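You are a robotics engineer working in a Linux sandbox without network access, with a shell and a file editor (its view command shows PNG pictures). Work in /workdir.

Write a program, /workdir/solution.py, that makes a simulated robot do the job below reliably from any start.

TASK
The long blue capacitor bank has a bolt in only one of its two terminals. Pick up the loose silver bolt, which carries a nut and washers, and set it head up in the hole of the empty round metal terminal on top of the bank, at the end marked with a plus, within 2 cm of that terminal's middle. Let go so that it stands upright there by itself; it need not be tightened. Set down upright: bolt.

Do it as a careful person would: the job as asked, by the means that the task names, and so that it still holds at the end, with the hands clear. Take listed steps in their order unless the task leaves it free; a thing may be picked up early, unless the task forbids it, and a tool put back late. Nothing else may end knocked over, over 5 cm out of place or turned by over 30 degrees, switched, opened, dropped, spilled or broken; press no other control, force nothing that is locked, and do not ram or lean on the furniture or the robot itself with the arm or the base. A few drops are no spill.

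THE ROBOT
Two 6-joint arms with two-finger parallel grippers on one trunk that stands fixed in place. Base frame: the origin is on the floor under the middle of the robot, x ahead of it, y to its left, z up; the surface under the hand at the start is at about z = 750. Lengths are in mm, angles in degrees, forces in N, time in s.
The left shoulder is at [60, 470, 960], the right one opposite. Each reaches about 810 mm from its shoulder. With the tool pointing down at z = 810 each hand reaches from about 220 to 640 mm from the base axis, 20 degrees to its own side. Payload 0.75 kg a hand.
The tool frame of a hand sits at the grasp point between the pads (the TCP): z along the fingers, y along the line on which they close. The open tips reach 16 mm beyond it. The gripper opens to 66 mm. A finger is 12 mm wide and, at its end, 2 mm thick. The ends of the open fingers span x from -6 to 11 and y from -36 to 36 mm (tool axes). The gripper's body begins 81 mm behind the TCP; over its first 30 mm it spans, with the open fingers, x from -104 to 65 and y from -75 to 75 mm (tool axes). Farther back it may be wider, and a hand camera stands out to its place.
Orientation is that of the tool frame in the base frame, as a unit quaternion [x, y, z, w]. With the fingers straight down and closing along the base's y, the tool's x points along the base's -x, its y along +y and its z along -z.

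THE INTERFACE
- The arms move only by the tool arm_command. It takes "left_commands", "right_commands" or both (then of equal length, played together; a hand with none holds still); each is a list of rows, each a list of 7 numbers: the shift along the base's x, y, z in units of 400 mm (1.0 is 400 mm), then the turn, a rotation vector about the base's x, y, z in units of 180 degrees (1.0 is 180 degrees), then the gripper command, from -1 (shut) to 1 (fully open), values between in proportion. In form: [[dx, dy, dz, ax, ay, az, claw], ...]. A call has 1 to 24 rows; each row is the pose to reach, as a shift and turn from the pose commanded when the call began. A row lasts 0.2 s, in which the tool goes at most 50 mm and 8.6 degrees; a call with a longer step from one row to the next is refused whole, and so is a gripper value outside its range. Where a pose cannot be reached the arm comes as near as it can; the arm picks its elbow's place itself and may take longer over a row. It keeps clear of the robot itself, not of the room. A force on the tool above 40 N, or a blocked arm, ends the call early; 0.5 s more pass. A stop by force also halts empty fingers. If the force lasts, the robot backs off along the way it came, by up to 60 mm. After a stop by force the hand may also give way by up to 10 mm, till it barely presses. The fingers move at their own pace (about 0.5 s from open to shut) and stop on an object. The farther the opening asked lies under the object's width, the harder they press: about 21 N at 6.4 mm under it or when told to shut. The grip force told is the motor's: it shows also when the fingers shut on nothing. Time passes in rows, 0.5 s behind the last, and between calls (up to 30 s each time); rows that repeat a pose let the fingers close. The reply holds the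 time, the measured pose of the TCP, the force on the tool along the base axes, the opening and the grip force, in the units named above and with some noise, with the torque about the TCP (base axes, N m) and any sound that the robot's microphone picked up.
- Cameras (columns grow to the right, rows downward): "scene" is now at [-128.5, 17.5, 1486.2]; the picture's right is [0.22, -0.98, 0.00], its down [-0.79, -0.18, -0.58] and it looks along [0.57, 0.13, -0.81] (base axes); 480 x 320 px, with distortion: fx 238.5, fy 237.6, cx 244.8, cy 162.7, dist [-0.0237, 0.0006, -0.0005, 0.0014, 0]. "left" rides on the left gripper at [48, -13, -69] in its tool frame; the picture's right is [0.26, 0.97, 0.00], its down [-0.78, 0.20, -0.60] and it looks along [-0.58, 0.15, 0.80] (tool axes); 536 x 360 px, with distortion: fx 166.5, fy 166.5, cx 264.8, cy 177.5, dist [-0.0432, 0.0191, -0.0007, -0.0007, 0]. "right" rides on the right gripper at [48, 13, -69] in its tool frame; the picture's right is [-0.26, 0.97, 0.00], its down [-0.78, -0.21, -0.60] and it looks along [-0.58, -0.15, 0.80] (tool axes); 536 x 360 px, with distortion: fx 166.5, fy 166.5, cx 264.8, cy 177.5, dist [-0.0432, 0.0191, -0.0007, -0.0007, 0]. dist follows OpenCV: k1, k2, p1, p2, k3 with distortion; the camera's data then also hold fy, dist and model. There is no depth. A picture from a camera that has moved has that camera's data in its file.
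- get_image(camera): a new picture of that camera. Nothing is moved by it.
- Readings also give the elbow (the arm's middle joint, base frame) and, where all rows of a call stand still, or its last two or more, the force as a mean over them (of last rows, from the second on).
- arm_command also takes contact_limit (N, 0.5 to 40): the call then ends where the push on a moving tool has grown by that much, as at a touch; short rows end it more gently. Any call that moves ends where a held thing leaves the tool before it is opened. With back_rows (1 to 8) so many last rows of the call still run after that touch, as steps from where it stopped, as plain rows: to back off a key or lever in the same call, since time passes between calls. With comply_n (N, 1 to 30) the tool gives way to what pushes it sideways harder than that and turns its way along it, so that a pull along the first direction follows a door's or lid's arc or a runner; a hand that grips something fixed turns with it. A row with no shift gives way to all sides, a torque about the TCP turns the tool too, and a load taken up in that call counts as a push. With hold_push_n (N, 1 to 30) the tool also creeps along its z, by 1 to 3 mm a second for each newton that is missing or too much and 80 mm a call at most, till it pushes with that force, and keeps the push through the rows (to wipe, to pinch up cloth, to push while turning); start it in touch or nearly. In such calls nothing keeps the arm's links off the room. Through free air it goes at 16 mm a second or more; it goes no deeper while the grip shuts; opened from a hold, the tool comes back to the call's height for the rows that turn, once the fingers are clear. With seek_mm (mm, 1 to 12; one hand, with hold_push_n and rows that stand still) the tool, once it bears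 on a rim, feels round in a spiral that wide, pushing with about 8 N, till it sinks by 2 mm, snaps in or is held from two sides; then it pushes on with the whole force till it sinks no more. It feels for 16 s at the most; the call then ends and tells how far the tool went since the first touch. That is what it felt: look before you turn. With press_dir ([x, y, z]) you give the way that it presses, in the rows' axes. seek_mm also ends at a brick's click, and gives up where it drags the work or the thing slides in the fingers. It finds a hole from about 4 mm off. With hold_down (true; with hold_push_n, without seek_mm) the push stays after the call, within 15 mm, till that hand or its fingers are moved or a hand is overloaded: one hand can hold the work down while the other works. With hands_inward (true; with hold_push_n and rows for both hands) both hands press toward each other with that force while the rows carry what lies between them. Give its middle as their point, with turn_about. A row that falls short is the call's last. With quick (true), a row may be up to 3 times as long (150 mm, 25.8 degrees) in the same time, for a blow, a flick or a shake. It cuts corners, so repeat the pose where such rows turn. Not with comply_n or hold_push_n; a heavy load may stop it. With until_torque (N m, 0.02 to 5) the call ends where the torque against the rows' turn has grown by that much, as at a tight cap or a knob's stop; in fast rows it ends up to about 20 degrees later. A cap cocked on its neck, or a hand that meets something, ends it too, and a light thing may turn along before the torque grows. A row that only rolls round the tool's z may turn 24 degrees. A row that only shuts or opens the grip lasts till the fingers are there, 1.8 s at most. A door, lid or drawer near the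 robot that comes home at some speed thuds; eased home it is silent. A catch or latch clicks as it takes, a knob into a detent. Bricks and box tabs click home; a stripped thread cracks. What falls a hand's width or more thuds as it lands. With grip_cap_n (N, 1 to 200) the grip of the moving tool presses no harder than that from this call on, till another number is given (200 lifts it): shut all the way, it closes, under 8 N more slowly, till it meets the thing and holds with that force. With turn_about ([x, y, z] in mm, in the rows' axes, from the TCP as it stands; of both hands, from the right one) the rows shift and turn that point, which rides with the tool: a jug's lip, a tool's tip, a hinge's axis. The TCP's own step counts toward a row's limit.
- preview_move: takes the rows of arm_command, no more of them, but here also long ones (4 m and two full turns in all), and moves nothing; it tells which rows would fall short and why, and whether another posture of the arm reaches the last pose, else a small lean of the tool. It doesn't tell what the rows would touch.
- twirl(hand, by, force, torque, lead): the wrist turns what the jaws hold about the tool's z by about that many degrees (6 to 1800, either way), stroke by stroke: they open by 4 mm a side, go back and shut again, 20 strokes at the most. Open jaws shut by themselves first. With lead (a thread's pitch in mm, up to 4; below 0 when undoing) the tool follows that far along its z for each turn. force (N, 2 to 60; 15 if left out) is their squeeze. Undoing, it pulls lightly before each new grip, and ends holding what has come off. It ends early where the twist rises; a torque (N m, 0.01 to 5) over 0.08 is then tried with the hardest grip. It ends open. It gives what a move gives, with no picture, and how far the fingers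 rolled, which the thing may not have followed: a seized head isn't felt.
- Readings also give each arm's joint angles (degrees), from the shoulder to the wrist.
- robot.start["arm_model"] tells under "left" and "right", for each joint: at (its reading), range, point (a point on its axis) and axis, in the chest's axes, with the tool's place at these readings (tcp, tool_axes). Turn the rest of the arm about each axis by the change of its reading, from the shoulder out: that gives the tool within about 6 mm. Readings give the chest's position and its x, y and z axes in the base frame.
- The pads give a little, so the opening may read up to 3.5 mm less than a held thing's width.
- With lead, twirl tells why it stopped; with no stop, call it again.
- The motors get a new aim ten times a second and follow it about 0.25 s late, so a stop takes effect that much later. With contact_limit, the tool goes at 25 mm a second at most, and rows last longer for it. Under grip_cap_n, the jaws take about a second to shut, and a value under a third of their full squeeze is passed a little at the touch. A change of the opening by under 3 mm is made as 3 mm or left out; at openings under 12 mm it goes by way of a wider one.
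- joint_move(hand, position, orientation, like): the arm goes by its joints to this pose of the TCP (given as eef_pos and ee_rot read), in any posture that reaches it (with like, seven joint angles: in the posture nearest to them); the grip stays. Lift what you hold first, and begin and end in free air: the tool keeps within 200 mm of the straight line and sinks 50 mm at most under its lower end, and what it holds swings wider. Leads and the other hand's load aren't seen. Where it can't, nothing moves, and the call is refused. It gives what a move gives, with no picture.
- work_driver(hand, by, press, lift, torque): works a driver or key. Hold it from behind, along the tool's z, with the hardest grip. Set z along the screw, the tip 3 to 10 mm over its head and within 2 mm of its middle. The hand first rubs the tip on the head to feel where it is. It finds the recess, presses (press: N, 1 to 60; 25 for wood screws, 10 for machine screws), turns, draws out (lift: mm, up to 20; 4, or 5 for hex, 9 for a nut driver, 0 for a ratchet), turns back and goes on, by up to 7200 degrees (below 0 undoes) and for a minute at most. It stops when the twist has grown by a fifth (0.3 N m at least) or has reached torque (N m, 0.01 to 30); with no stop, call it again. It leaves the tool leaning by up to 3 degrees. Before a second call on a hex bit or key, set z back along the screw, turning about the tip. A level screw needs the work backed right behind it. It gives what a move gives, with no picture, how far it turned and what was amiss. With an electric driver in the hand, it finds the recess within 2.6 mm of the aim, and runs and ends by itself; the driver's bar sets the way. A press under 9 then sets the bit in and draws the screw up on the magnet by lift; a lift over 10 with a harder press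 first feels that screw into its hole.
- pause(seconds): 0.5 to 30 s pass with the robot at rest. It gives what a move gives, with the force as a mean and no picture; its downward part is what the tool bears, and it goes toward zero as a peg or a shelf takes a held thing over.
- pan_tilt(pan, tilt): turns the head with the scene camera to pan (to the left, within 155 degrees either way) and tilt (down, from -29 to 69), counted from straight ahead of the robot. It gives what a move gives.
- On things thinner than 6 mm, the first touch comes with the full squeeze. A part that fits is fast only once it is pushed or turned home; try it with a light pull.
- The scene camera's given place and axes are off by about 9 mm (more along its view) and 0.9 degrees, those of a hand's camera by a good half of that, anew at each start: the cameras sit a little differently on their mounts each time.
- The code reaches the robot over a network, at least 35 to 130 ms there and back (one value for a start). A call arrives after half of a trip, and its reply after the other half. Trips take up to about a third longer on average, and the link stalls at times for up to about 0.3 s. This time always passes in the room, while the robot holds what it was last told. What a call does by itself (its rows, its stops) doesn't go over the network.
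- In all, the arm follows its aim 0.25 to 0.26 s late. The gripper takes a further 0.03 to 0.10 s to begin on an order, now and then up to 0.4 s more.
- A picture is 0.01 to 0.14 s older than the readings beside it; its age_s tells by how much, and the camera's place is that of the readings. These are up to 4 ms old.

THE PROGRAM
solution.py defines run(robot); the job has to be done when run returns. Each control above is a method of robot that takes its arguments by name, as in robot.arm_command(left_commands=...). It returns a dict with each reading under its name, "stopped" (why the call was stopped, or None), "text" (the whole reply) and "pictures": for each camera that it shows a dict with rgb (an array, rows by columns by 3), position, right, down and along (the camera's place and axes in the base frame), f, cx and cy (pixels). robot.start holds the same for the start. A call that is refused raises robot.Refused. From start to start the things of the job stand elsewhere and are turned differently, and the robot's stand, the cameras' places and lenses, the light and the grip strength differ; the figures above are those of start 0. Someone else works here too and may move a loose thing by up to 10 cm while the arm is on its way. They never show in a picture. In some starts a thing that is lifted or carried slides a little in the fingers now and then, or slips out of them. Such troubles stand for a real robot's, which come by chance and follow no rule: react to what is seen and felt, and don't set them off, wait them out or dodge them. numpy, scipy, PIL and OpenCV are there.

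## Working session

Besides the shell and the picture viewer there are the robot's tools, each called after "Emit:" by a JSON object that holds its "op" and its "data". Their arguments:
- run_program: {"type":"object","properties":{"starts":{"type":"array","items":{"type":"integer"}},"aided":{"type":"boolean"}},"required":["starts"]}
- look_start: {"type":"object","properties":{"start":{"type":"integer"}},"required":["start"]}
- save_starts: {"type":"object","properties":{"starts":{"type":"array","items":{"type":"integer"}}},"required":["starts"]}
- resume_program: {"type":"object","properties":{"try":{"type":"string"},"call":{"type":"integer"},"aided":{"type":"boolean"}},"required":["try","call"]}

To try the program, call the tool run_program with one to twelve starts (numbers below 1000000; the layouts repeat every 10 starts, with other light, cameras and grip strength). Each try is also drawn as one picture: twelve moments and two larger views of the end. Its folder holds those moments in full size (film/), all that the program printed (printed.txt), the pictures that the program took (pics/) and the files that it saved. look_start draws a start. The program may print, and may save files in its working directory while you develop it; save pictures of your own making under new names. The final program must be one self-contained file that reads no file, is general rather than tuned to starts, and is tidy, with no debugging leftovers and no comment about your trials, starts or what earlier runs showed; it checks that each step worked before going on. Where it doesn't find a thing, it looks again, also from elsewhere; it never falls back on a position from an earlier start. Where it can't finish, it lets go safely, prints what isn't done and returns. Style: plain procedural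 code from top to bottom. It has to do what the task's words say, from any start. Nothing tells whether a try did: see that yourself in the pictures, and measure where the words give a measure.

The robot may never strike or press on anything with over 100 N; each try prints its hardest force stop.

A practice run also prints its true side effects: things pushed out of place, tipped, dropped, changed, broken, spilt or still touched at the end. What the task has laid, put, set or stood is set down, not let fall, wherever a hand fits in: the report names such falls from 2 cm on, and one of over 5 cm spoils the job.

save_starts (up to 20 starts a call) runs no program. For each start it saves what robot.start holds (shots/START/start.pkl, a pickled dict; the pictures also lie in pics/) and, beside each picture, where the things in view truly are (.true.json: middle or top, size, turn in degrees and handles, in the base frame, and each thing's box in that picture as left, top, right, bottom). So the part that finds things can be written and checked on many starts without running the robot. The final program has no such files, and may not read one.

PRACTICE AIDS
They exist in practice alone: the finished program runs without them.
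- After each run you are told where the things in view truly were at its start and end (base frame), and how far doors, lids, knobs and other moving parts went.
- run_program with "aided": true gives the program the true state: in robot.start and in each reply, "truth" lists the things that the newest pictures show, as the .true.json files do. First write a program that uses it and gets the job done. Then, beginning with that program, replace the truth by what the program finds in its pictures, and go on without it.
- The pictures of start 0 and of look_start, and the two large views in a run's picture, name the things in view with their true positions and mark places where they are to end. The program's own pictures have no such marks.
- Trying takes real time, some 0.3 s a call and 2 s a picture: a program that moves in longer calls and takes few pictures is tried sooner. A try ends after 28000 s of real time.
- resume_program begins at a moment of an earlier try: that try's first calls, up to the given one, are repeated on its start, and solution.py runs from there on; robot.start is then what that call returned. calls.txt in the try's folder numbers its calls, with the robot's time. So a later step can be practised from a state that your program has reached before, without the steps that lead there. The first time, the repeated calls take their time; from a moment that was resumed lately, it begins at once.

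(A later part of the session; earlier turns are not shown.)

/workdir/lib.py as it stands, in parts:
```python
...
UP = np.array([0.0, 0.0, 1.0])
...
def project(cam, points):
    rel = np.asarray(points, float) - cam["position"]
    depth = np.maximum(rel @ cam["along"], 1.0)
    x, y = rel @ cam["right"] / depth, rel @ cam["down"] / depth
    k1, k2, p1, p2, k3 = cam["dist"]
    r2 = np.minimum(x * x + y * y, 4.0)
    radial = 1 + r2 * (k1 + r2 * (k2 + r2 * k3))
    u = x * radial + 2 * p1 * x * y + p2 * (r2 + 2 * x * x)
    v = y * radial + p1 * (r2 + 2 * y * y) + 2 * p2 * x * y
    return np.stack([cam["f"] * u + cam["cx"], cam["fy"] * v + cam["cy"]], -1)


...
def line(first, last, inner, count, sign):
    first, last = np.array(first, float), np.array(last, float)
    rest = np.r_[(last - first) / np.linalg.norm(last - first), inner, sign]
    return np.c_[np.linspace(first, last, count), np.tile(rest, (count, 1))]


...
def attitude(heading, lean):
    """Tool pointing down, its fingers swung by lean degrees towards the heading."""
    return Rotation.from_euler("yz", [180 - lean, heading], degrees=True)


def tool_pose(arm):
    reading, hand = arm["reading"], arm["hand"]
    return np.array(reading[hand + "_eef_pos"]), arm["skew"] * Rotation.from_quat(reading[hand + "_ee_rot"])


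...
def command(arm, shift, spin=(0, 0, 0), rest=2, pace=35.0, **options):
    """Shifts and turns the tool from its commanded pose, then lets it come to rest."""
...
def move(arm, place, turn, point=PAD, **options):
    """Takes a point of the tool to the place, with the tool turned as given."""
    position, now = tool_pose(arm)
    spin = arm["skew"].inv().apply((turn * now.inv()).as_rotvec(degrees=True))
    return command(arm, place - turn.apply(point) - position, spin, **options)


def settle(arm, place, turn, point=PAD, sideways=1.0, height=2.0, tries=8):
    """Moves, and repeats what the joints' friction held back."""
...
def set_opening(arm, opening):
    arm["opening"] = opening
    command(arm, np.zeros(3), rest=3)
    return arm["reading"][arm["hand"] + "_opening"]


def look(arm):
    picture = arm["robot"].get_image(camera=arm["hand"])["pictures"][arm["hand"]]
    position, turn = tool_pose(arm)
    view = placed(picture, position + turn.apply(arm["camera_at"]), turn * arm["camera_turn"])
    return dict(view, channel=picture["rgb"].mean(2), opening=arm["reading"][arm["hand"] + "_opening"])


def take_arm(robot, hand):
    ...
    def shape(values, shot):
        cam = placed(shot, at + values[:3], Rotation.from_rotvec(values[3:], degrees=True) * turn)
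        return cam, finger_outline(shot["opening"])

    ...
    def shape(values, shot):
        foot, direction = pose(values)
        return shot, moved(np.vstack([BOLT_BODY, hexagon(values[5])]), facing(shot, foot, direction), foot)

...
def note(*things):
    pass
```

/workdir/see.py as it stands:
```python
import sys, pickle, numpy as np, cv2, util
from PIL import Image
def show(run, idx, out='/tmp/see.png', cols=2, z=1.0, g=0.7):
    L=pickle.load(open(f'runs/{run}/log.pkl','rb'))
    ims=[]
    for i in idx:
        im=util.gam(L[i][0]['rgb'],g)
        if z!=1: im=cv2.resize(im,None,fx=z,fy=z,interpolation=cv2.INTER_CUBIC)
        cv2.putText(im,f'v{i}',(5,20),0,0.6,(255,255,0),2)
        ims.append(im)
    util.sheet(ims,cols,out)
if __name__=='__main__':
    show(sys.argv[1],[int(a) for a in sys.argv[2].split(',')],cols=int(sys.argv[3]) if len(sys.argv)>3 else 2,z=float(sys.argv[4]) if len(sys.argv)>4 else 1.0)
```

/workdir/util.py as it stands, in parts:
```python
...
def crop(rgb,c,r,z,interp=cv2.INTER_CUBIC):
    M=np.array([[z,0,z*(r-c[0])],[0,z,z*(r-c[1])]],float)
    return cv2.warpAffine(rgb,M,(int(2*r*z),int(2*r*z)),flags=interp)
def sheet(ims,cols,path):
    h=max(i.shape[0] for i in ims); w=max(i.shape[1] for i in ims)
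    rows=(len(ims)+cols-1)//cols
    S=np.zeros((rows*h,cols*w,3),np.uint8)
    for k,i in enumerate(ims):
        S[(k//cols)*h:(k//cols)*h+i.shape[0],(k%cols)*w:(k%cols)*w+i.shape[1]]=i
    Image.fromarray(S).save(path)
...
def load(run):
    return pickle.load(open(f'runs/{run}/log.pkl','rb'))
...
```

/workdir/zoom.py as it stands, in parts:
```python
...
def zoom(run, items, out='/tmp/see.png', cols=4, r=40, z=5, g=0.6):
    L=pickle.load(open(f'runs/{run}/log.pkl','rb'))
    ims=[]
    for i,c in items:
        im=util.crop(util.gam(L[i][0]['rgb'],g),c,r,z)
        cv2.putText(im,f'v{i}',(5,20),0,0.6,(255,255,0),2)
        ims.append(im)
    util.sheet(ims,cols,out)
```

Emit:
{"op": "run_program", "data": {"starts": [1,4], "aided": true}}

```text
start 1: the program ran to its end; ended at 98 s after 88 calls; force stops 0; side effects: plus bolt tipped; plus bolt was dropped, not set down; picture: runs/008_start1/film.png
truly, at the start (base frame, mm): plus terminal bolt middle [302.0, -20.0, 776.0], turned -111.0 degrees; supercapacitor bank middle [385.0, 49.0, 821.0], turned -82.0 degrees; minus terminal bolt middle [409.0, -117.0, 919.0], turned -82.0 degrees; minus terminal nut middle [409.0, -117.0, 900.0], turned to 90.0 degrees (shut 0.0, open 12470.0); minus terminal washer middle [409.0, -117.0, 894.0], slid to -0.0 (shut 0.0, open 43.0); fan rotor middle [296.0, 428.0, 858.0], turned to -0.0 degrees (shut 0.0, open 360.0); plus terminal washer middle [302.0, -20.0, 758.0], slid to -0.2 (shut 0.0, open 27.0); hand fan middle [296.0, 428.0, 831.0], turned 51.0 degrees; pliers handle middle [317.0, -197.0, 756.0], turned to 5.0 degrees (shut 0.0, open 34.0); pliers middle [338.0, -199.0, 756.0], turned 81.0 degrees; red tape marker middle [405.0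, 369.0, 776.0], turned -91.0 degrees; adapter plus wire middle [419.0, 392.0, 779.0]; red-flagged bare wire end middle [441.0, 422.0, 779.0], turned -90.0 degrees; power adapter middle [536.0, 322.0, 791.0], turned -115.0 degrees; adapter plus wire middle [402.0, 322.0, 759.0]; power strip middle [477.0, 374.0, 766.0], turned -115.0 degrees
truly, at the end (base frame, mm): supercapacitor bank middle [385.0, 49.0, 821.0], turned -82.0 degrees; plus terminal nut middle [455.0, 153.0, 763.0], turned to 90.0 degrees (shut 0.0, open 7862.0); taped splice middle [424.0, 273.0, 755.0], turned -90.0 degrees; adapter plus wire middle [455.0, 223.0, 756.0]; plus terminal washer middle [459.0, 149.0, 764.0], slid to -0.0 (shut 0.0, open 27.0); fan rotor middle [296.0, 428.0, 858.0], turned to -0.0 degrees (shut 0.0, open 360.0); red alligator clip middle [473.0, 225.0, 756.0], turned -15.0 degrees; adapter plus wire middle [402.0, 322.0, 759.0]; red tape flag middle [470.0, 196.0, 752.0], turned -86.0 degrees; red alligator clip lever middle [478.0, 230.0, 756.0], turned to -0.0 degrees (shut 0.0, open 38.0); red tape marker middle [405.0, 369.0, 776.0], turned -91.0 degrees; adapter plus wire middle [478.0, 142.0, 754.0]; hand fan middle [296.0, 428.0, 831.0], turned 51.0 degrees; red clip lead middle [502.0, 140.0, 758.0]; adapter plus wire middle [419.0, 392.0, 779.0]; power adapter middle [536.0, 322.0, 791.0], turned -115.0 degrees
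truly, parts that move: minus terminal nut turns from 0 (shut) to 12470 (open) degrees: 90 at the start, 90 to 90 on the way, 90 at the end; minus terminal washer slides from 0 (shut) to 43 (open) mm: -0 at the start, -0 to -0 on the way, -0 at the end; fan rotor turns from 0 (shut) to 360 (open) degrees: -0 at the start, -0 to -0 on the way, -0 at the end; plus terminal washer slides from 0 (shut) to 27 (open) mm: -0.2 at the start, -0.2 to -0 on the way, -0 at the end; pliers handle turns from 0 (shut) to 34 (open) degrees: 5 at the start, 5 to 5 on the way, 5 at the end; black alligator clip lever turns from 0 (shut) to 38 (open) degrees: -0 at the start, -0 to -0 on the way, -0 at the end; plus terminal nut turns from 0 (shut) to 7862 (open) degrees: 90 at the start, 90 to 90 on the way, 90 at the end; plus spring washer slides from 0 (shut) to 28 (open) mm: 0.3 at the start, 0.3 to 0.3 on the way, 0.3 at the end

start 4: the program ran to its end; ended at 76 s after 68 calls; force stops 0; side effects: plus bolt tipped; picture: runs/008_start4/film.png
truly, at the start (base frame, mm): plus terminal bolt middle [237.0, -12.0, 776.0], turned -114.0 degrees; supercapacitor bank middle [335.0, 49.0, 821.0], turned -82.0 degrees; minus terminal bolt middle [359.0, -117.0, 919.0], turned -82.0 degrees; minus terminal nut middle [359.0, -117.0, 900.0], turned to 90.0 degrees (shut 0.0, open 12470.0); minus terminal washer middle [359.0, -117.0, 894.0], slid to -0.0 (shut 0.0, open 43.0); plus terminal nut middle [237.0, -12.0, 765.0], turned to 90.0 degrees (shut 0.0, open 7862.0); plus terminal washer middle [237.0, -12.0, 758.0], slid to -0.2 (shut 0.0, open 27.0); fan rotor middle [246.0, 428.0, 858.0], turned to -0.0 degrees (shut 0.0, open 360.0); adapter minus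 wire middle [430.0, 66.0, 752.0]; black meter lead middle [466.0, 22.0, 762.0]; red meter lead middle [468.0, 43.0, 764.0]; pliers handle middle [267.0, -197.0, 756.0], turned to 5.0 degrees (shut 0.0, open 34.0); red banana plug middle [504.0, -49.0, 783.0], turned -97.0 degrees; black banana plug middle [501.0, -68.0, 783.0], turned -97.0 degrees; pliers middle [288.0, -199.0, 756.0], turned 81.0 degrees; hand fan middle [246.0, 428.0, 831.0], turned 51.0 degrees
truly, at the end (base frame, mm): plus terminal bolt middle [222.0, 28.0, 762.0], turned -168.0 degrees; supercapacitor bank middle [335.0, 49.0, 821.0], turned -82.0 degrees; taped splice middle [374.0, 272.0, 755.0], turned -90.0 degrees; adapter plus wire middle [405.0, 223.0, 755.0]; fan rotor middle [246.0, 428.0, 858.0], turned to -0.0 degrees (shut 0.0, open 360.0); red alligator clip middle [423.0, 225.0, 756.0], turned -15.0 degrees; adapter plus wire middle [352.0, 322.0, 759.0]; red alligator clip lever middle [428.0, 230.0, 756.0], turned to -0.0 degrees (shut 0.0, open 38.0); red tape flag middle [420.0, 196.0, 752.0], turned -90.0 degrees; adapter plus wire middle [414.0, 140.0, 754.0]; red tape marker middle [355.0, 368.0, 776.0], turned -91.0 degrees; hand fan middle [246.0, 428.0, 831.0], turned 51.0 degrees; red clip lead middle [451.0, 140.0, 758.0]; tied hank of adapter cord middle [464.0, 175.0, 758.0], turned -90.0 degrees; adapter cord middle [488.0, 238.0, 771.0]; adapter plus wire middle [369.0, 392.0, 779.0]
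truly, parts that move: minus terminal nut turns from 0 (shut) to 12470 (open) degrees: 90 at the start, 90 to 90 on the way, 90 at the end; minus terminal washer slides from 0 (shut) to 43 (open) mm: -0 at the start, -0 to -0 on the way, -0 at the end; plus terminal nut turns from 0 (shut) to 7862 (open) degrees: 90 at the start, 90 to 90 on the way, 90 at the end; plus terminal washer slides from 0 (shut) to 27 (open) mm: -0.2 at the start, -0.2 to 0 on the way, 0 at the end; fan rotor turns from 0 (shut) to 360 (open) degrees: -0 at the start, -0 to -0 on the way, -0 at the end; pliers handle turns from 0 (shut) to 34 (open) degrees: 5 at the start, 5 to 5 on the way, 5 at the end; black alligator clip lever turns from 0 (shut) to 38 (open) degrees: -0 at the start, -0 to -0 on the way, -0 at the end; plus spring washer slides from 0 (shut) to 28 (open) mm: 0.3 at the start, 0.3 to 0.3 on the way, 0.3 at the end
```

```bash
cd /workdir && cut -c1-230 runs/008_start1/notes.txt | grep -v survey; echo; cut -c1-230 runs/008_start4/notes.txt | grep -v survey
```

```text
#5 v-1    truth [[302.0 -20.0 776.0] 0 [750.0 802.0]] None
#7 v0    truth [[302.0 -20.0 776.0] 0 [750.0 802.0]] None
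#7 v1 mount [44.9 -9.4 -71.1] 1.0
#9 v1    truth [[302.0 -20.0 776.0] 0 [750.0 802.0]] [[0.000 0.000 1.0] -0.200]
#12 v2    truth [[302.0 -20.0 776.0] 0 [750.0 802.0]] [[0.000 0.000 1.0] -0.200]
#12 v3 bolt {tip=[300.6 -16.9 747.3] axis=[0.027 0.007 1.000] washer=0.850 head=1.0 support=0.864 score=1.3}
#12 v3 gap 110 [7.1 0.102 -111.3]
#14 v3    truth [[302.0 -20.0 776.0] 0 [750.0 802.0]] [[0.000 0.000 1.0] -0.200]
#14 v4 bolt {tip=[305.2 -16.2 748.1] axis=[-0.003 -0.001 1.000] washer=0.900 head=1.0 support=0.909 score=1.3}
#14 v4 gap 60 [-1.0 2.8 -63.7]
#16 v4    truth [[302.0 -20.0 776.0] 0 [750.0 802.0]] [[0.000 0.000 1.0] -0.200]
#16 v5 bolt {tip=[305.4 -16.0 747.1] axis=[-0.001 -0.001 1.000] washer=1.0 head=0.250 support=0.795 score=1.0}
#16 v5 gap 40 [0.860 -0.543 -39.4]
#18 v5    truth [[302.0 -20.0 776.0] 0 [750.0 802.0]] [[0.000 0.000 1.0] -0.200]
#18 v6 bolt {tip=[306.1 -15.9 746.1] axis=[0.003 0.003 1.000] washer=0.350 head=0.583 support=0.511 score=0.600}
#18 v6 gap 20 [-0.856 0.047 -20.6]
#27 v6    truth [[302.0 -20.0 776.0] 0 [750.0 802.0]] [[0.000 0.000 1.0] -0.200]
#27 v7 bolt {tip=[311.5 -7.5 747.1] axis=[-0.084 -0.155 0.984] washer=0.275 head=0.417 support=0.364 score=0.258}
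#27 v7 gap 0 [-0.389 -0.565 1.5]
#37 v7    truth [[302.0 -20.0 776.0] 0 [750.0 802.0]] [[0.000 0.000 1.0] -0.200]
#37 v8 bolt {tip=[317.3 -20.2 746.6] axis=[-0.189 0.098 0.977] washer=0.350 head=0.500 support=0.420 score=0.278}
#38 v8 opening 14.1 30.0
#39 v8    truth [[300.0 -17.0 776.0] 7 [750.0 803.0]] [[-0.030 -0.120 0.990] -0.200]
#39 v9 bolt {tip=[309.1 -23.8 748.3] axis=[-0.094 0.145 0.985] washer=0.100 head=0.417 support=0.239 score=0.537}
#39 v9 held [11.4 -0.868 50.6]
#41 v9    truth [[300.0 -15.0 807.0] 8 [780.0 834.0]] [[-0.030 -0.130 0.990] -0.200]
#41 v10 bolt {tip=[304.6 -6.3 779.4] axis=[-0.022 -0.140 0.990] washer=0.500 head=0.833 support=0.511 score=0.722}
#42 v10 opening 14.1
#43 v10    truth [[303.0 -26.0 1028.0] 5 [1001.0 1054.0]] [[-0.050 -0.070 1.0] -0.200]
#43 v11 bolt {tip=[306.5 -20.7 1000.9] axis=[-0.051 -0.074 0.996] washer=1.0 head=0.792 support=0.875 score=1.5}
#45 v11 opening 14.1
#46 v11    truth [[357.0 211.0 982.0] 7 [955.0 1009.0]] [[-0.030 -0.120 0.990] -0.200]
#46 v12 terminal {middle=[364.3 207.4 889.8] axis=[-0.005 0.025 1.000] rim=1.0 hole=1.0}
#48 v12    truth [[361.0 242.0 951.0] 10 [924.0 978.0]] [[-0.030 -0.180 0.980] -0.200]
#48 v13 bolt {tip=[363.4 248.3 923.3] axis=[-0.033 -0.159 0.987] washer=0.875 head=0.167 support=0.636 score=0.768}
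#48 v13 terminal {middle=[365.6 207.3 891.5] axis=[0.004 0.044 0.999] rim=1.0 hole=1.0}
#51 v13    truth [[364.0 241.0 931.0] 11 [903.0 958.0]] [[-0.040 -0.180 0.980] -0.200]
#51 v14 bolt {tip=[365.5 247.4 903.1] axis=[-0.026 -0.168 0.985] washer=0.875 head=0.208 support=0.614 score=0.810}
#51 v14 terminal {middle=[366.0 207.3 890.6] axis=[-0.010 0.024 1.000] rim=1.0 hole=1.0}
#57 v14    truth [[363.0 179.0 929.0] 12 [902.0 956.0]] [[-0.030 -0.210 0.980] -0.200]
#57 v15 bolt {tip=[364.6 186.9 902.7] axis=[-0.021 -0.202 0.979] washer=0.875 head=0.542 support=0.682 score=1.0}
#57 v15 terminal {middle=[362.2 208.4 890.8] axis=[0.002 -0.075 0.997] rim=0.812 hole=1.0}
#59 v15 miss [0.272 -0.174 7.8]
#67 v15 miss [0.264 0.932 3.1]
#75 v15 miss [-0.034 0.018 1.4]
#76 v15    truth [[361.0 210.0 922.0] 13 [895.0 949.0]] [[-0.030 -0.220 0.980] -0.200]
#77 v16 miss [2.1 -1.4 2.0] [-0.300 0.400 4.3]
#78 v16 miss [1.6 -1.9 1.6] [2.2 -2.5 5.2]
#79 v16 miss [-0.533 0.732 -0.755] [-1.3 2.4 0.900]
#80 v16 miss [-0.736 0.832 -1.6] [-1.4 2.3 6.3]
#81 v16 miss [1.1 -1.3 -1.5] [1.6 -0.800 9.7]
#82 v16 miss [1.2 -1.7 -1.7] [2.0 -5.7 13.3]
#83 v16 miss [1.2 -1.8 -1.8] [1.8 -3.3 12.7]
#84 v16    truth [[362.0 209.0 919.0] 13 [892.0 946.0]] [[-0.040 -0.230 0.970] -0.200]
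#84 v17 bolt {tip=[360.0 213.0 890.4] axis=[0.085 -0.133 0.988] washer=0.425 head=0.708 support=0.420 score=1.1}
#86 v17    truth [[362.0 203.0 918.0] 27 [890.0 945.0]] [[-0.040 -0.450 0.890] -0.200]
#86 v18 bolt {tip=[367.5 211.7 875.5] axis=[0.156 -0.009 0.988] washer=0.575 head=0.208 support=0.364 score=0.738}
#88 v18    truth [[446.0 160.0 762.0] 98 [747.0 777.0]] [[-0.630 0.760 -0.140] -0.000]
#88 v19 bolt {tip=[379.5 209.2 835.1] axis=[0.139 0.021 0.990] washer=1.0 head=0.042 support=0.534 score=0.587}

#5 v-1    truth [[237.0 -12.0 776.0] 0 [750.0 802.0]] None
#7 v0    truth [[237.0 -12.0 776.0] 0 [750.0 802.0]] None
#7 v1 mount [52.6 -17.6 -75.4] 0.986
#9 v1    truth [[237.0 -12.0 776.0] 0 [750.0 802.0]] [[0.000 0.000 1.0] -0.200]
#12 v2    truth [[237.0 -12.0 776.0] 0 [750.0 802.0]] [[0.000 0.000 1.0] -0.200]
#12 v3 bolt {tip=[246.4 -3.6 751.0] axis=[0.131 -0.047 0.990] washer=0.875 head=0.083 support=0.477 score=1.0}
#12 v3 gap 110 [2.4 -2.0 -106.9]
#14 v3    truth [[237.0 -12.0 776.0] 0 [750.0 802.0]] [[0.000 0.000 1.0] -0.200]
#14 v4 bolt {tip=[244.5 -4.2 752.1] axis=[0.173 -0.154 0.973] washer=0.800 head=0.375 support=0.511 score=0.949}
#14 v4 gap 60 [-1.8 3.4 -64.8]
#16 v4    truth [[237.0 -12.0 776.0] 0 [750.0 802.0]] [[0.000 0.000 1.0] -0.200]
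#16 v5 bolt {tip=[243.8 -5.8 751.3] axis=[0.092 -0.004 0.996] washer=0.725 head=0.167 support=0.500 score=0.510}
#16 v5 gap 40 [-1.2 0.088 -39.5]
#18 v5    truth [[237.0 -12.0 776.0] 0 [750.0 802.0]] [[0.000 0.000 1.0] -0.200]
#18 v6 bolt {tip=[242.9 -7.2 751.3] axis=[0.113 0.067 0.991] washer=0.875 head=0.000 support=0.477 score=0.500}
#18 v6 gap 20 [-0.052 -0.721 -20.2]
#21 v6    truth [[237.0 -12.0 776.0] 0 [750.0 802.0]] [[0.000 0.000 1.0] -0.200]
#21 v7 bolt {tip=[242.3 -8.0 750.9] axis=[0.105 0.058 0.993] washer=0.825 head=0.000 support=0.432 score=0.190}
#21 v7 gap 0 [0.366 0.420 0.745]
#24 v7    truth [[222.0 28.0 762.0] 98 [746.0 777.0]] [[-0.340 0.930 -0.130] 0.000]
#24 v8 bolt {tip=[262.4 -3.7 749.1] axis=[-0.163 0.106 0.981] washer=0.075 head=0.000 support=0.045 score=0.044}
#25 v8 opening 0.000 25.0
#26 v8    truth [[222.0 28.0 762.0] 98 [746.0 777.0]] [[-0.340 0.930 -0.130] 0.000]
#26 v9 bolt {tip=[259.0 3.1 746.8] axis=[-0.026 -0.084 0.996] washer=0.000 head=0.000 support=0.091 score=0.093}
#26 v9 held [13.4 -1.4 49.6]
#28 v9    truth [[222.0 28.0 762.0] 98 [746.0 777.0]] [[-0.340 0.930 -0.130] 0.000]
#28 v10 bolt {tip=[256.5 1.3 766.2] axis=[0.001 0.110 0.994] washer=0.200 head=0.000 support=0.091 score=0.359}
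#29 v10 opening 0.000
#30 v10    truth [[222.0 28.0 762.0] 98 [746.0 777.0]] [[-0.340 0.930 -0.130] 0.000]
#30 v11 bolt {tip=[257.1 -17.0 977.4] axis=[0.028 0.117 0.993] washer=0.150 head=0.000 support=0.114 score=0.248}
#32 v11 opening 0.000
#33 v11    truth [[222.0 28.0 762.0] 98 [746.0 777.0]] None
#33 v12 terminal {middle=[321.3 214.7 890.5] axis=[-0.004 -0.028 1.000] rim=1.0 hole=1.0}
#35 v12    truth [[222.0 28.0 762.0] 98 [746.0 777.0]] None
#35 v13 bolt {tip=[312.0 253.7 917.6] axis=[0.163 -0.183 0.970] washer=0.175 head=0.042 support=0.148 score=0.361}
#35 v13 terminal {middle=[320.8 212.7 888.9] axis=[-0.011 -0.014 1.000] rim=1.0 hole=1.0}
#38 v13    truth [[222.0 28.0 762.0] 98 [746.0 777.0]] None
#38 v14 bolt {tip=[326.8 248.2 902.6] axis=[-0.086 -0.087 0.993] washer=0.225 head=0.000 support=0.148 score=0.319}
#38 v14 terminal {middle=[320.4 211.7 888.9] axis=[-0.006 -0.028 1.000] rim=1.0 hole=1.0}
#41 v14    truth [[222.0 28.0 762.0] 98 [746.0 777.0]] [[-0.340 0.930 -0.130] 0.000]
#41 v15 bolt {tip=[313.5 179.7 900.8] axis=[0.118 -0.012 0.993] washer=0.125 head=0.000 support=0.136 score=0.191}
#41 v15 terminal {middle=[319.0 211.6 893.1] axis=[-0.001 -0.062 0.998] rim=1.0 hole=1.0}
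#45 v15 miss [0.315 0.099 7.0]
#53 v15 miss [-0.696 0.263 2.7]
#55 v15 miss [0.014 -0.099 1.1]
#56 v15    truth [[222.0 28.0 762.0] 98 [746.0 777.0]] None
#57 v16 miss [-0.086 0.001 0.837] [2.1 -5.1 4.3]
#58 v16 miss [0.315 -0.903 0.343] [2.1 -3.5 5.7]
#59 v16 miss [-0.181 -0.129 -0.359] [-0.300 0.000 3.5]
#60 v16 miss [-0.197 1.3 -3.4] [-0.800 3.4 2.8]
#61 v16 miss [0.721 -0.829 -4.4] [1.3 -1.6 5.7]
#62 v16 miss [-0.184 -0.015 -6.4] [1.3 -2.2 6.9]
#63 v16 miss [-0.701 1.1 -10.3] [-1.9 4.4 1.8]
#64 v16    truth [[222.0 28.0 762.0] 98 [746.0 777.0]] None
#64 v17 bolt {tip=[328.2 215.2 868.2] axis=[0.055 -0.029 0.998] washer=0.500 head=0.000 support=0.273 score=0.335}
#66 v17    truth [[222.0 28.0 762.0] 98 [746.0 777.0]] None
#66 v18 bolt {tip=[321.1 214.4 876.8] axis=[0.104 0.027 0.994] washer=0.500 head=0.333 support=0.386 score=0.644}
#68 v18    truth [[222.0 28.0 762.0] 98 [746.0 777.0]] None
#68 v19 bolt {tip=[338.7 220.3 834.4] axis=[0.110 -0.016 0.994] washer=1.0 head=0.083 support=0.545 score=0.570}
```

```bash
cd /workdir && python see.py 008_start1 7,8,9,10,11,13 3 1.0 && cp /tmp/see.png /tmp/a.png && python see.py 008_start4 2,3,4,5,7,8 3 1.0 && cp /tmp/see.png /tmp/b.png
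```

```text
(no output)
```

View /tmp/a.png

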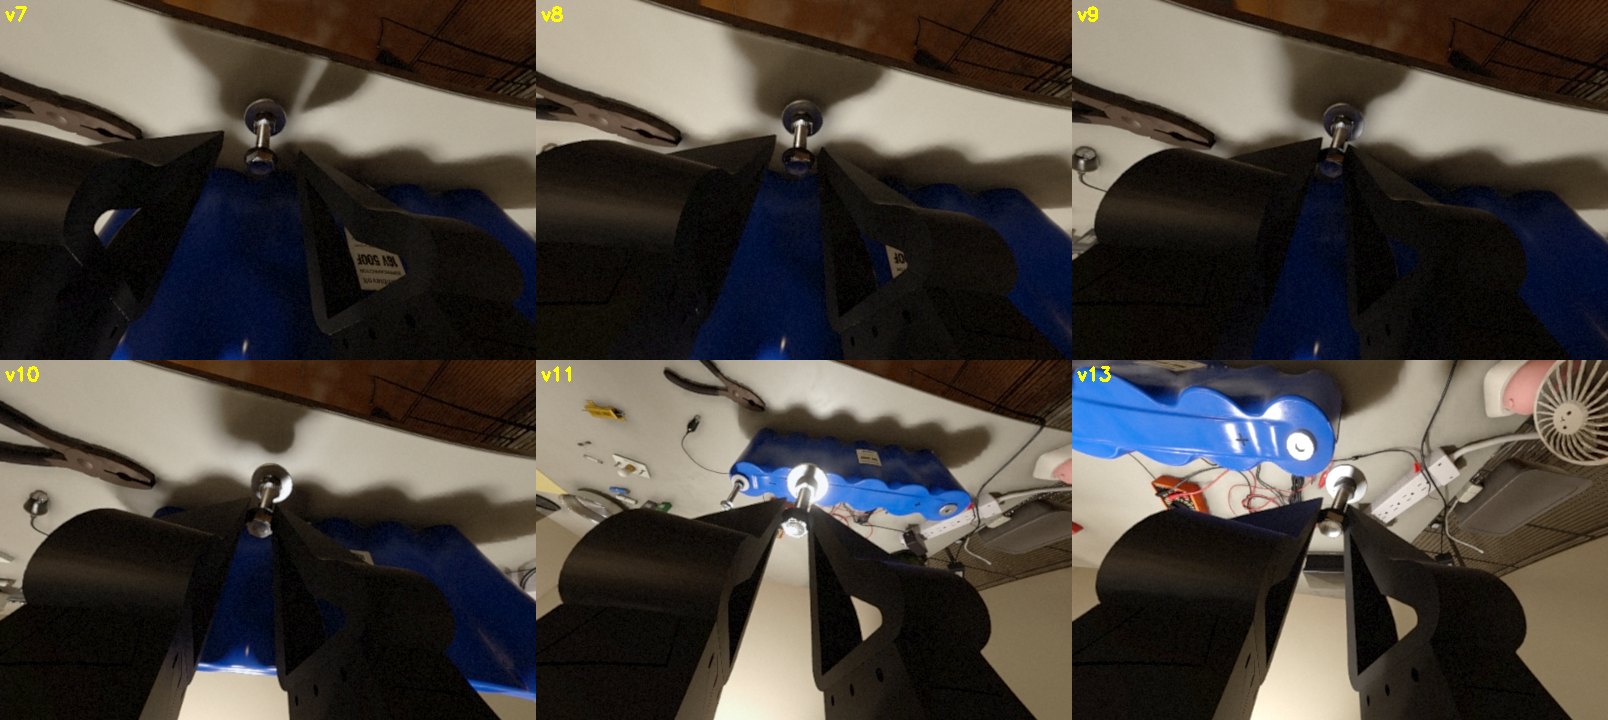

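View /tmp/b.png

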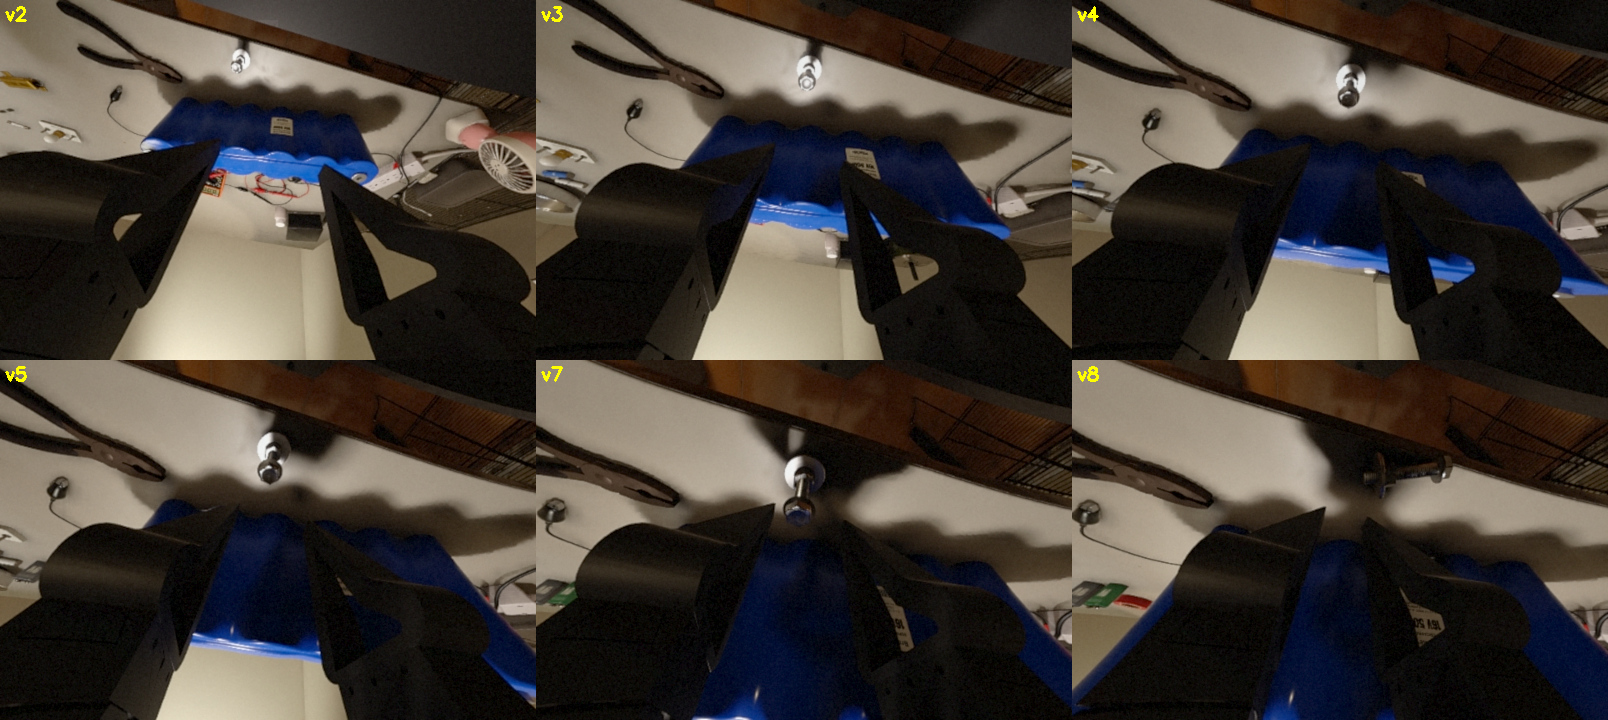

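View /workdir/runs/008_start1/film.png

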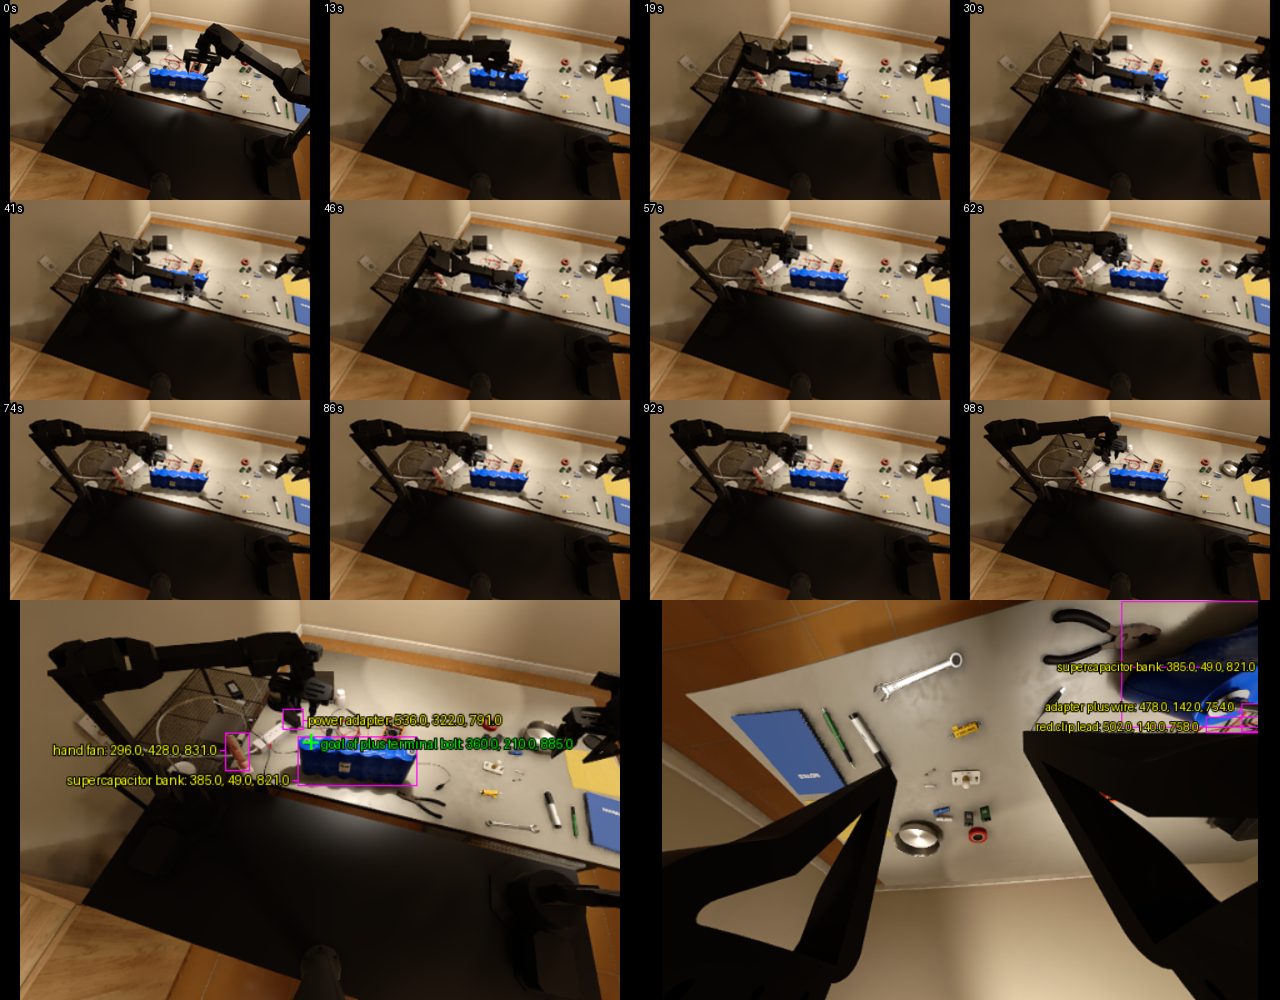

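```bash
cd /workdir && ls runs/008_start1/film && python -c "
from PIL import Image
import glob
for f in sorted(glob.glob('runs/008_start1/film/*'))[:3]: print(f, Image.open(f).size if f.endswith(('png','jpg')) else '')"
```

```text
00_0s.png
01_13s.png
02_19s.png
03_30s.png
04_41s.png
05_46s.png
06_57s.png
07_62s.png
08_74s.png
09_86s.png
10_92s.png
11_98s.png
runs/008_start1/film/00_0s.png (640, 400)
runs/008_start1/film/01_13s.png (640, 400)
runs/008_start1/film/02_19s.png (640, 400)
```

```bash
cd /workdir && cat > exp2.py <<'EOF'
def run(robot):
    right = take_arm(robot, "right")
    arm = take_arm(robot, "left")
    command(arm, max(1130 - tool_pose(arm)[0][2], 0) * UP, rest=0)
    move(right, np.array([400.0, -330.0, 1100.0]), attitude(0, 0))
    move(right, np.array([400.0, -200.0, 1100.0]), attitude(70, 0))
    move(right, np.array([400.0, -100.0, 1130.0]), attitude(80, 75))
    settle(arm, np.array([400.0, 30.0, 1080.0]), attitude(0, 0))
    set_opening(arm, 30.0)
    look(right); note(tool_pose(arm)[0], tool_pose(arm)[1].as_quat())
    settle(arm, np.array([400.0, 30.0, 1080.0]), attitude(-90, 0))
    look(right); note(tool_pose(arm)[0], tool_pose(arm)[1].as_quat())
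    set_opening(arm, 0.0)
    look(right); note(tool_pose(arm)[0], tool_pose(arm)[1].as_quat())
    settle(arm, np.array([400.0, -40.0, 1130.0]), attitude(-90, 0))
    set_opening(arm, 14.0)
    look(right); note(tool_pose(arm)[0], tool_pose(arm)[1].as_quat())
EOF
cat lib.py exp2.py shim.py > solution.py
```

```text
(no output)
```

Emit:
{"op": "run_program", "data": {"starts": [0], "aided": true}}

```text
start 0: the program ran to its end; ended at 35 s after 35 calls; force stops 0; side effects: none; picture: runs/009_start0/film.png
truly, at the start (base frame, mm): plus terminal bolt middle [248.0, 105.0, 776.0], turned -128.0 degrees; supercapacitor bank middle [335.0, 49.0, 821.0], turned -82.0 degrees; load resistor middle [380.0, -430.0, 757.0], turned -78.0 degrees; test lamp middle [500.0, -450.0, 771.0], turned -98.0 degrees; glass fuse middle [470.0, -535.0, 753.0], turned -65.0 degrees; spanner middle [270.0, -500.0, 754.0], turned -82.0 degrees; ceramic fuse middle [510.0, -547.0, 753.0], turned -105.0 degrees; fan rotor middle [246.0, 428.0, 858.0], turned to -0.0 degrees (shut 0.0, open 360.0); marker pen middle [370.0, -640.0, 759.0], turned 7.0 degrees; nine-volt battery middle [620.0, -415.0, 774.0], turned -80.0 degrees; hand fan middle [246.0, 428.0, 831.0], turned 51.0 degrees; round battery middle [600.0, -540.0, 757.0], turned -82.0 degrees; black alligator clip lever middle [352.0, -260.0, 756.0], turned to -0.0 degrees (shut 0.0, open 38.0); nine-volt battery middle [632.0, -465.0, 774.0], turned -105.0 degrees; black alligator clip middle [359.0, -257.0, 756.0], turned 138.0 degrees; minus terminal bolt middle [359.0, -117.0, 919.0], turned -82.0 degrees
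truly, at the end (base frame, mm): plus terminal bolt middle [248.0, 105.0, 776.0], turned -128.0 degrees; supercapacitor bank middle [335.0, 49.0, 821.0], turned -82.0 degrees; minus terminal bolt middle [359.0, -117.0, 919.0], turned -82.0 degrees; minus terminal washer middle [359.0, -117.0, 894.0], slid to -0.0 (shut 0.0, open 43.0); red meter lead middle [468.0, 43.0, 764.0]; adapter minus wire middle [430.0, 66.0, 752.0]; black meter lead middle [466.0, 22.0, 762.0]; adapter plus wire middle [414.0, 140.0, 754.0]; red clip lead middle [451.0, 140.0, 758.0]; red banana plug middle [504.0, -49.0, 783.0], turned -97.0 degrees; black banana plug middle [501.0, -68.0, 783.0], turned -97.0 degrees; plus terminal washer middle [248.0, 105.0, 758.0], slid to -0.2 (shut 0.0, open 27.0); tied hank of adapter cord middle [464.0, 175.0, 758.0], turned -90.0 degrees; red tape flag middle [419.0, 196.0, 752.0], turned -90.0 degrees; adapter plus wire middle [405.0, 223.0, 755.0]; multimeter range dial middle [544.0, -63.0, 784.0], turned to 54.0 degrees (shut 0.0, open 180.0)
truly, parts that move: fan rotor turns from 0 (shut) to 360 (open) degrees: -0 at the start, -0 to -0 on the way, -0 at the end; black alligator clip lever turns from 0 (shut) to 38 (open) degrees: -0 at the start, -0 to -0 on the way, -0 at the end; minus terminal washer slides from 0 (shut) to 43 (open) mm: -0 at the start, -0 to -0 on the way, -0 at the end; pliers handle turns from 0 (shut) to 34 (open) degrees: 5 at the start, 5 to 5 on the way, 5 at the end; multimeter range dial turns from 0 (shut) to 180 (open) degrees: 54 at the start, 54 to 54 on the way, 54 at the end; plus terminal washer slides from 0 (shut) to 27 (open) mm: -0.2 at the start, -0.2 to -0.2 on the way, -0.2 at the end
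```

```bash
cd /workdir && cat runs/009_start0/notes.txt | grep -v truth; python -c "
import see; see.show('009_start0',[0,1,2,3],cols=2,z=1.5,g=0.45)"
```

```text
#14 v0 [386.7 83.8 1092.5] [-0.001 1.000 0.004 0.001]
#23 v1 [384.1 74.7 1087.3] [0.233 0.972 -0.005 0.002]
#25 v2 [384.2 73.7 1084.6] [0.235 0.972 -0.004 -0.001]
#35 v3 [381.1 70.7 1085.8] [0.274 0.962 -0.007 0.001]
```

View /tmp/see.png

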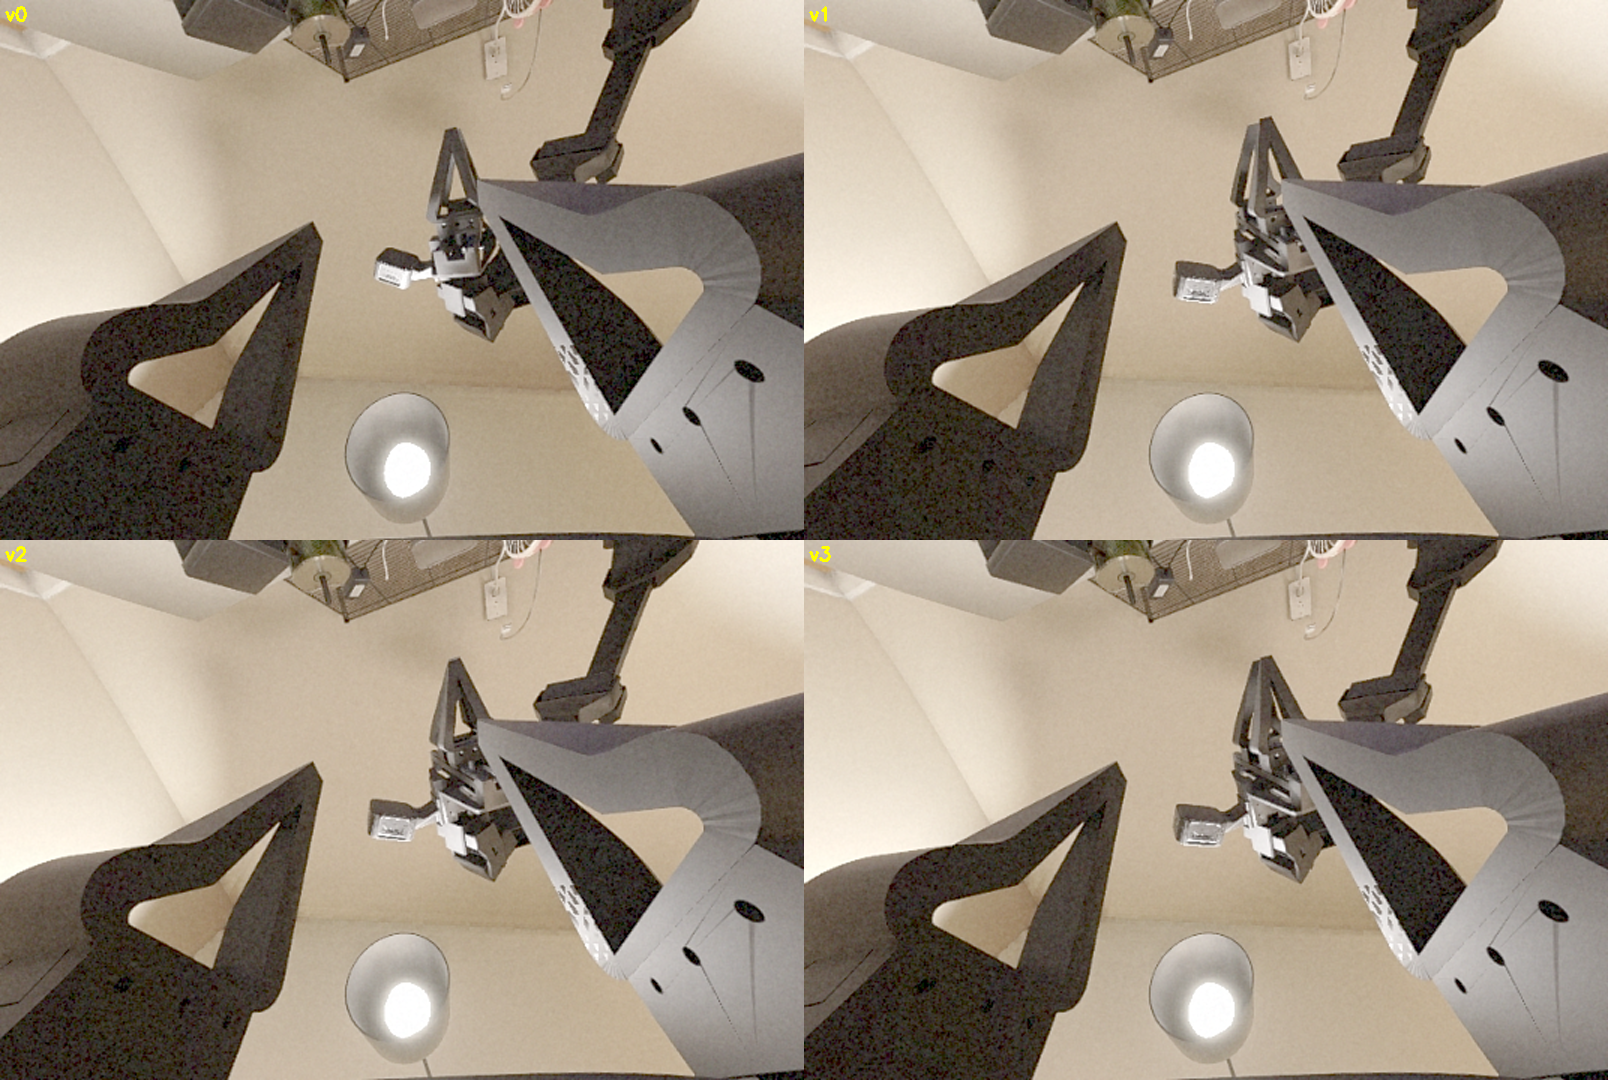

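```bash
cd /workdir && python - <<'EOF'
import pickle, numpy as np, cv2, util
from scipy.spatial.transform import Rotation as R
L=pickle.load(open('runs/009_start0/log.pkl','rb'))
v=L[0][0]
p=np.array([386.7,83.8,1092.5]); q=R.from_quat([-0.001,1,0.004,0.001])
print(v['position'])
# rectify onto tool plane y=-10 (x horizontal, z vertical)
ims=[]
for y in (-15,0):
    s=4
    xs=np.arange(-130,80,1/s); zs=np.arange(-190,40,1/s)
    X,Z=np.meshgrid(xs,zs)
    P=p+q.apply(np.c_[X.ravel(),np.full(X.size,y),Z.ravel()])
    uv=util.project(v,P).reshape(X.shape+(2,)).astype(np.float32)
    im=cv2.remap(util.gam(v['rgb'],0.45),uv,None,cv2.INTER_CUBIC)
    for x in range(-120,80,20): cv2.line(im,(int((x+130)*s),0),(int((x+130)*s),im.shape[0]),(0,200,0),1); cv2.putText(im,str(x),(int((x+130)*s),12),0,0.45,(200,0,0),1)
    for z in range(-180,40,20): cv2.line(im,(0,int((z+190)*s)),(im.shape[1],int((z+190)*s)),(0,200,0),1); cv2.putText(im,str(z),(0,int((z+190)*s)),0,0.45,(200,0,0),1)
    ims.append(im)
util.sheet(ims[:1],1,'/tmp/see.png')
EOF
```

```text
[ 373.82823818 -179.0475598  1100.9459975 ]
```

View /tmp/see.png

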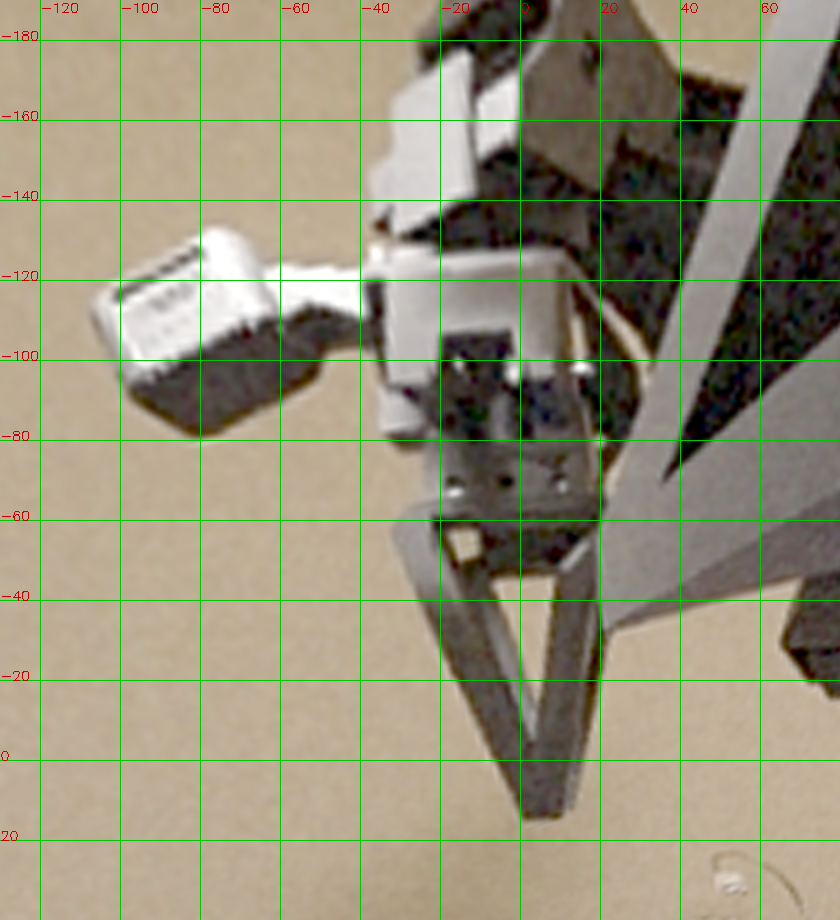

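```bash
cd /workdir && python - <<'EOF'
import pickle, numpy as np, cv2, util
items=[('008_start4',2,(240,62),22),('008_start4',3,(272,74),28),('008_start4',4,(279,88),34),('008_start4',5,(272,98),40),('008_start4',7,(267,130),48),
('008_start1',5,(268,102),40),('008_start1',7,(263,138),48),('008_start1',9,(266,140),48),('008_start1',11,(266,140),48),('008_start1',13,(266,140),48),('008_start1',14,(266,140),48),('008_start1',15,(266,140),48)]
ims=[]
for run,i,c,r in items:
    L=pickle.load(open(f'runs/{run}/log.pkl','rb'))
    im=util.crop(util.gam(L[i][0]['rgb'],0.6),c,r,200/r)
    cv2.putText(im,f'{run[-1]} v{i}',(5,20),0,0.6,(255,255,0),2); ims.append(im)
util.sheet(ims,4,'/tmp/see.png')
EOF
```

```text
(no output)
```

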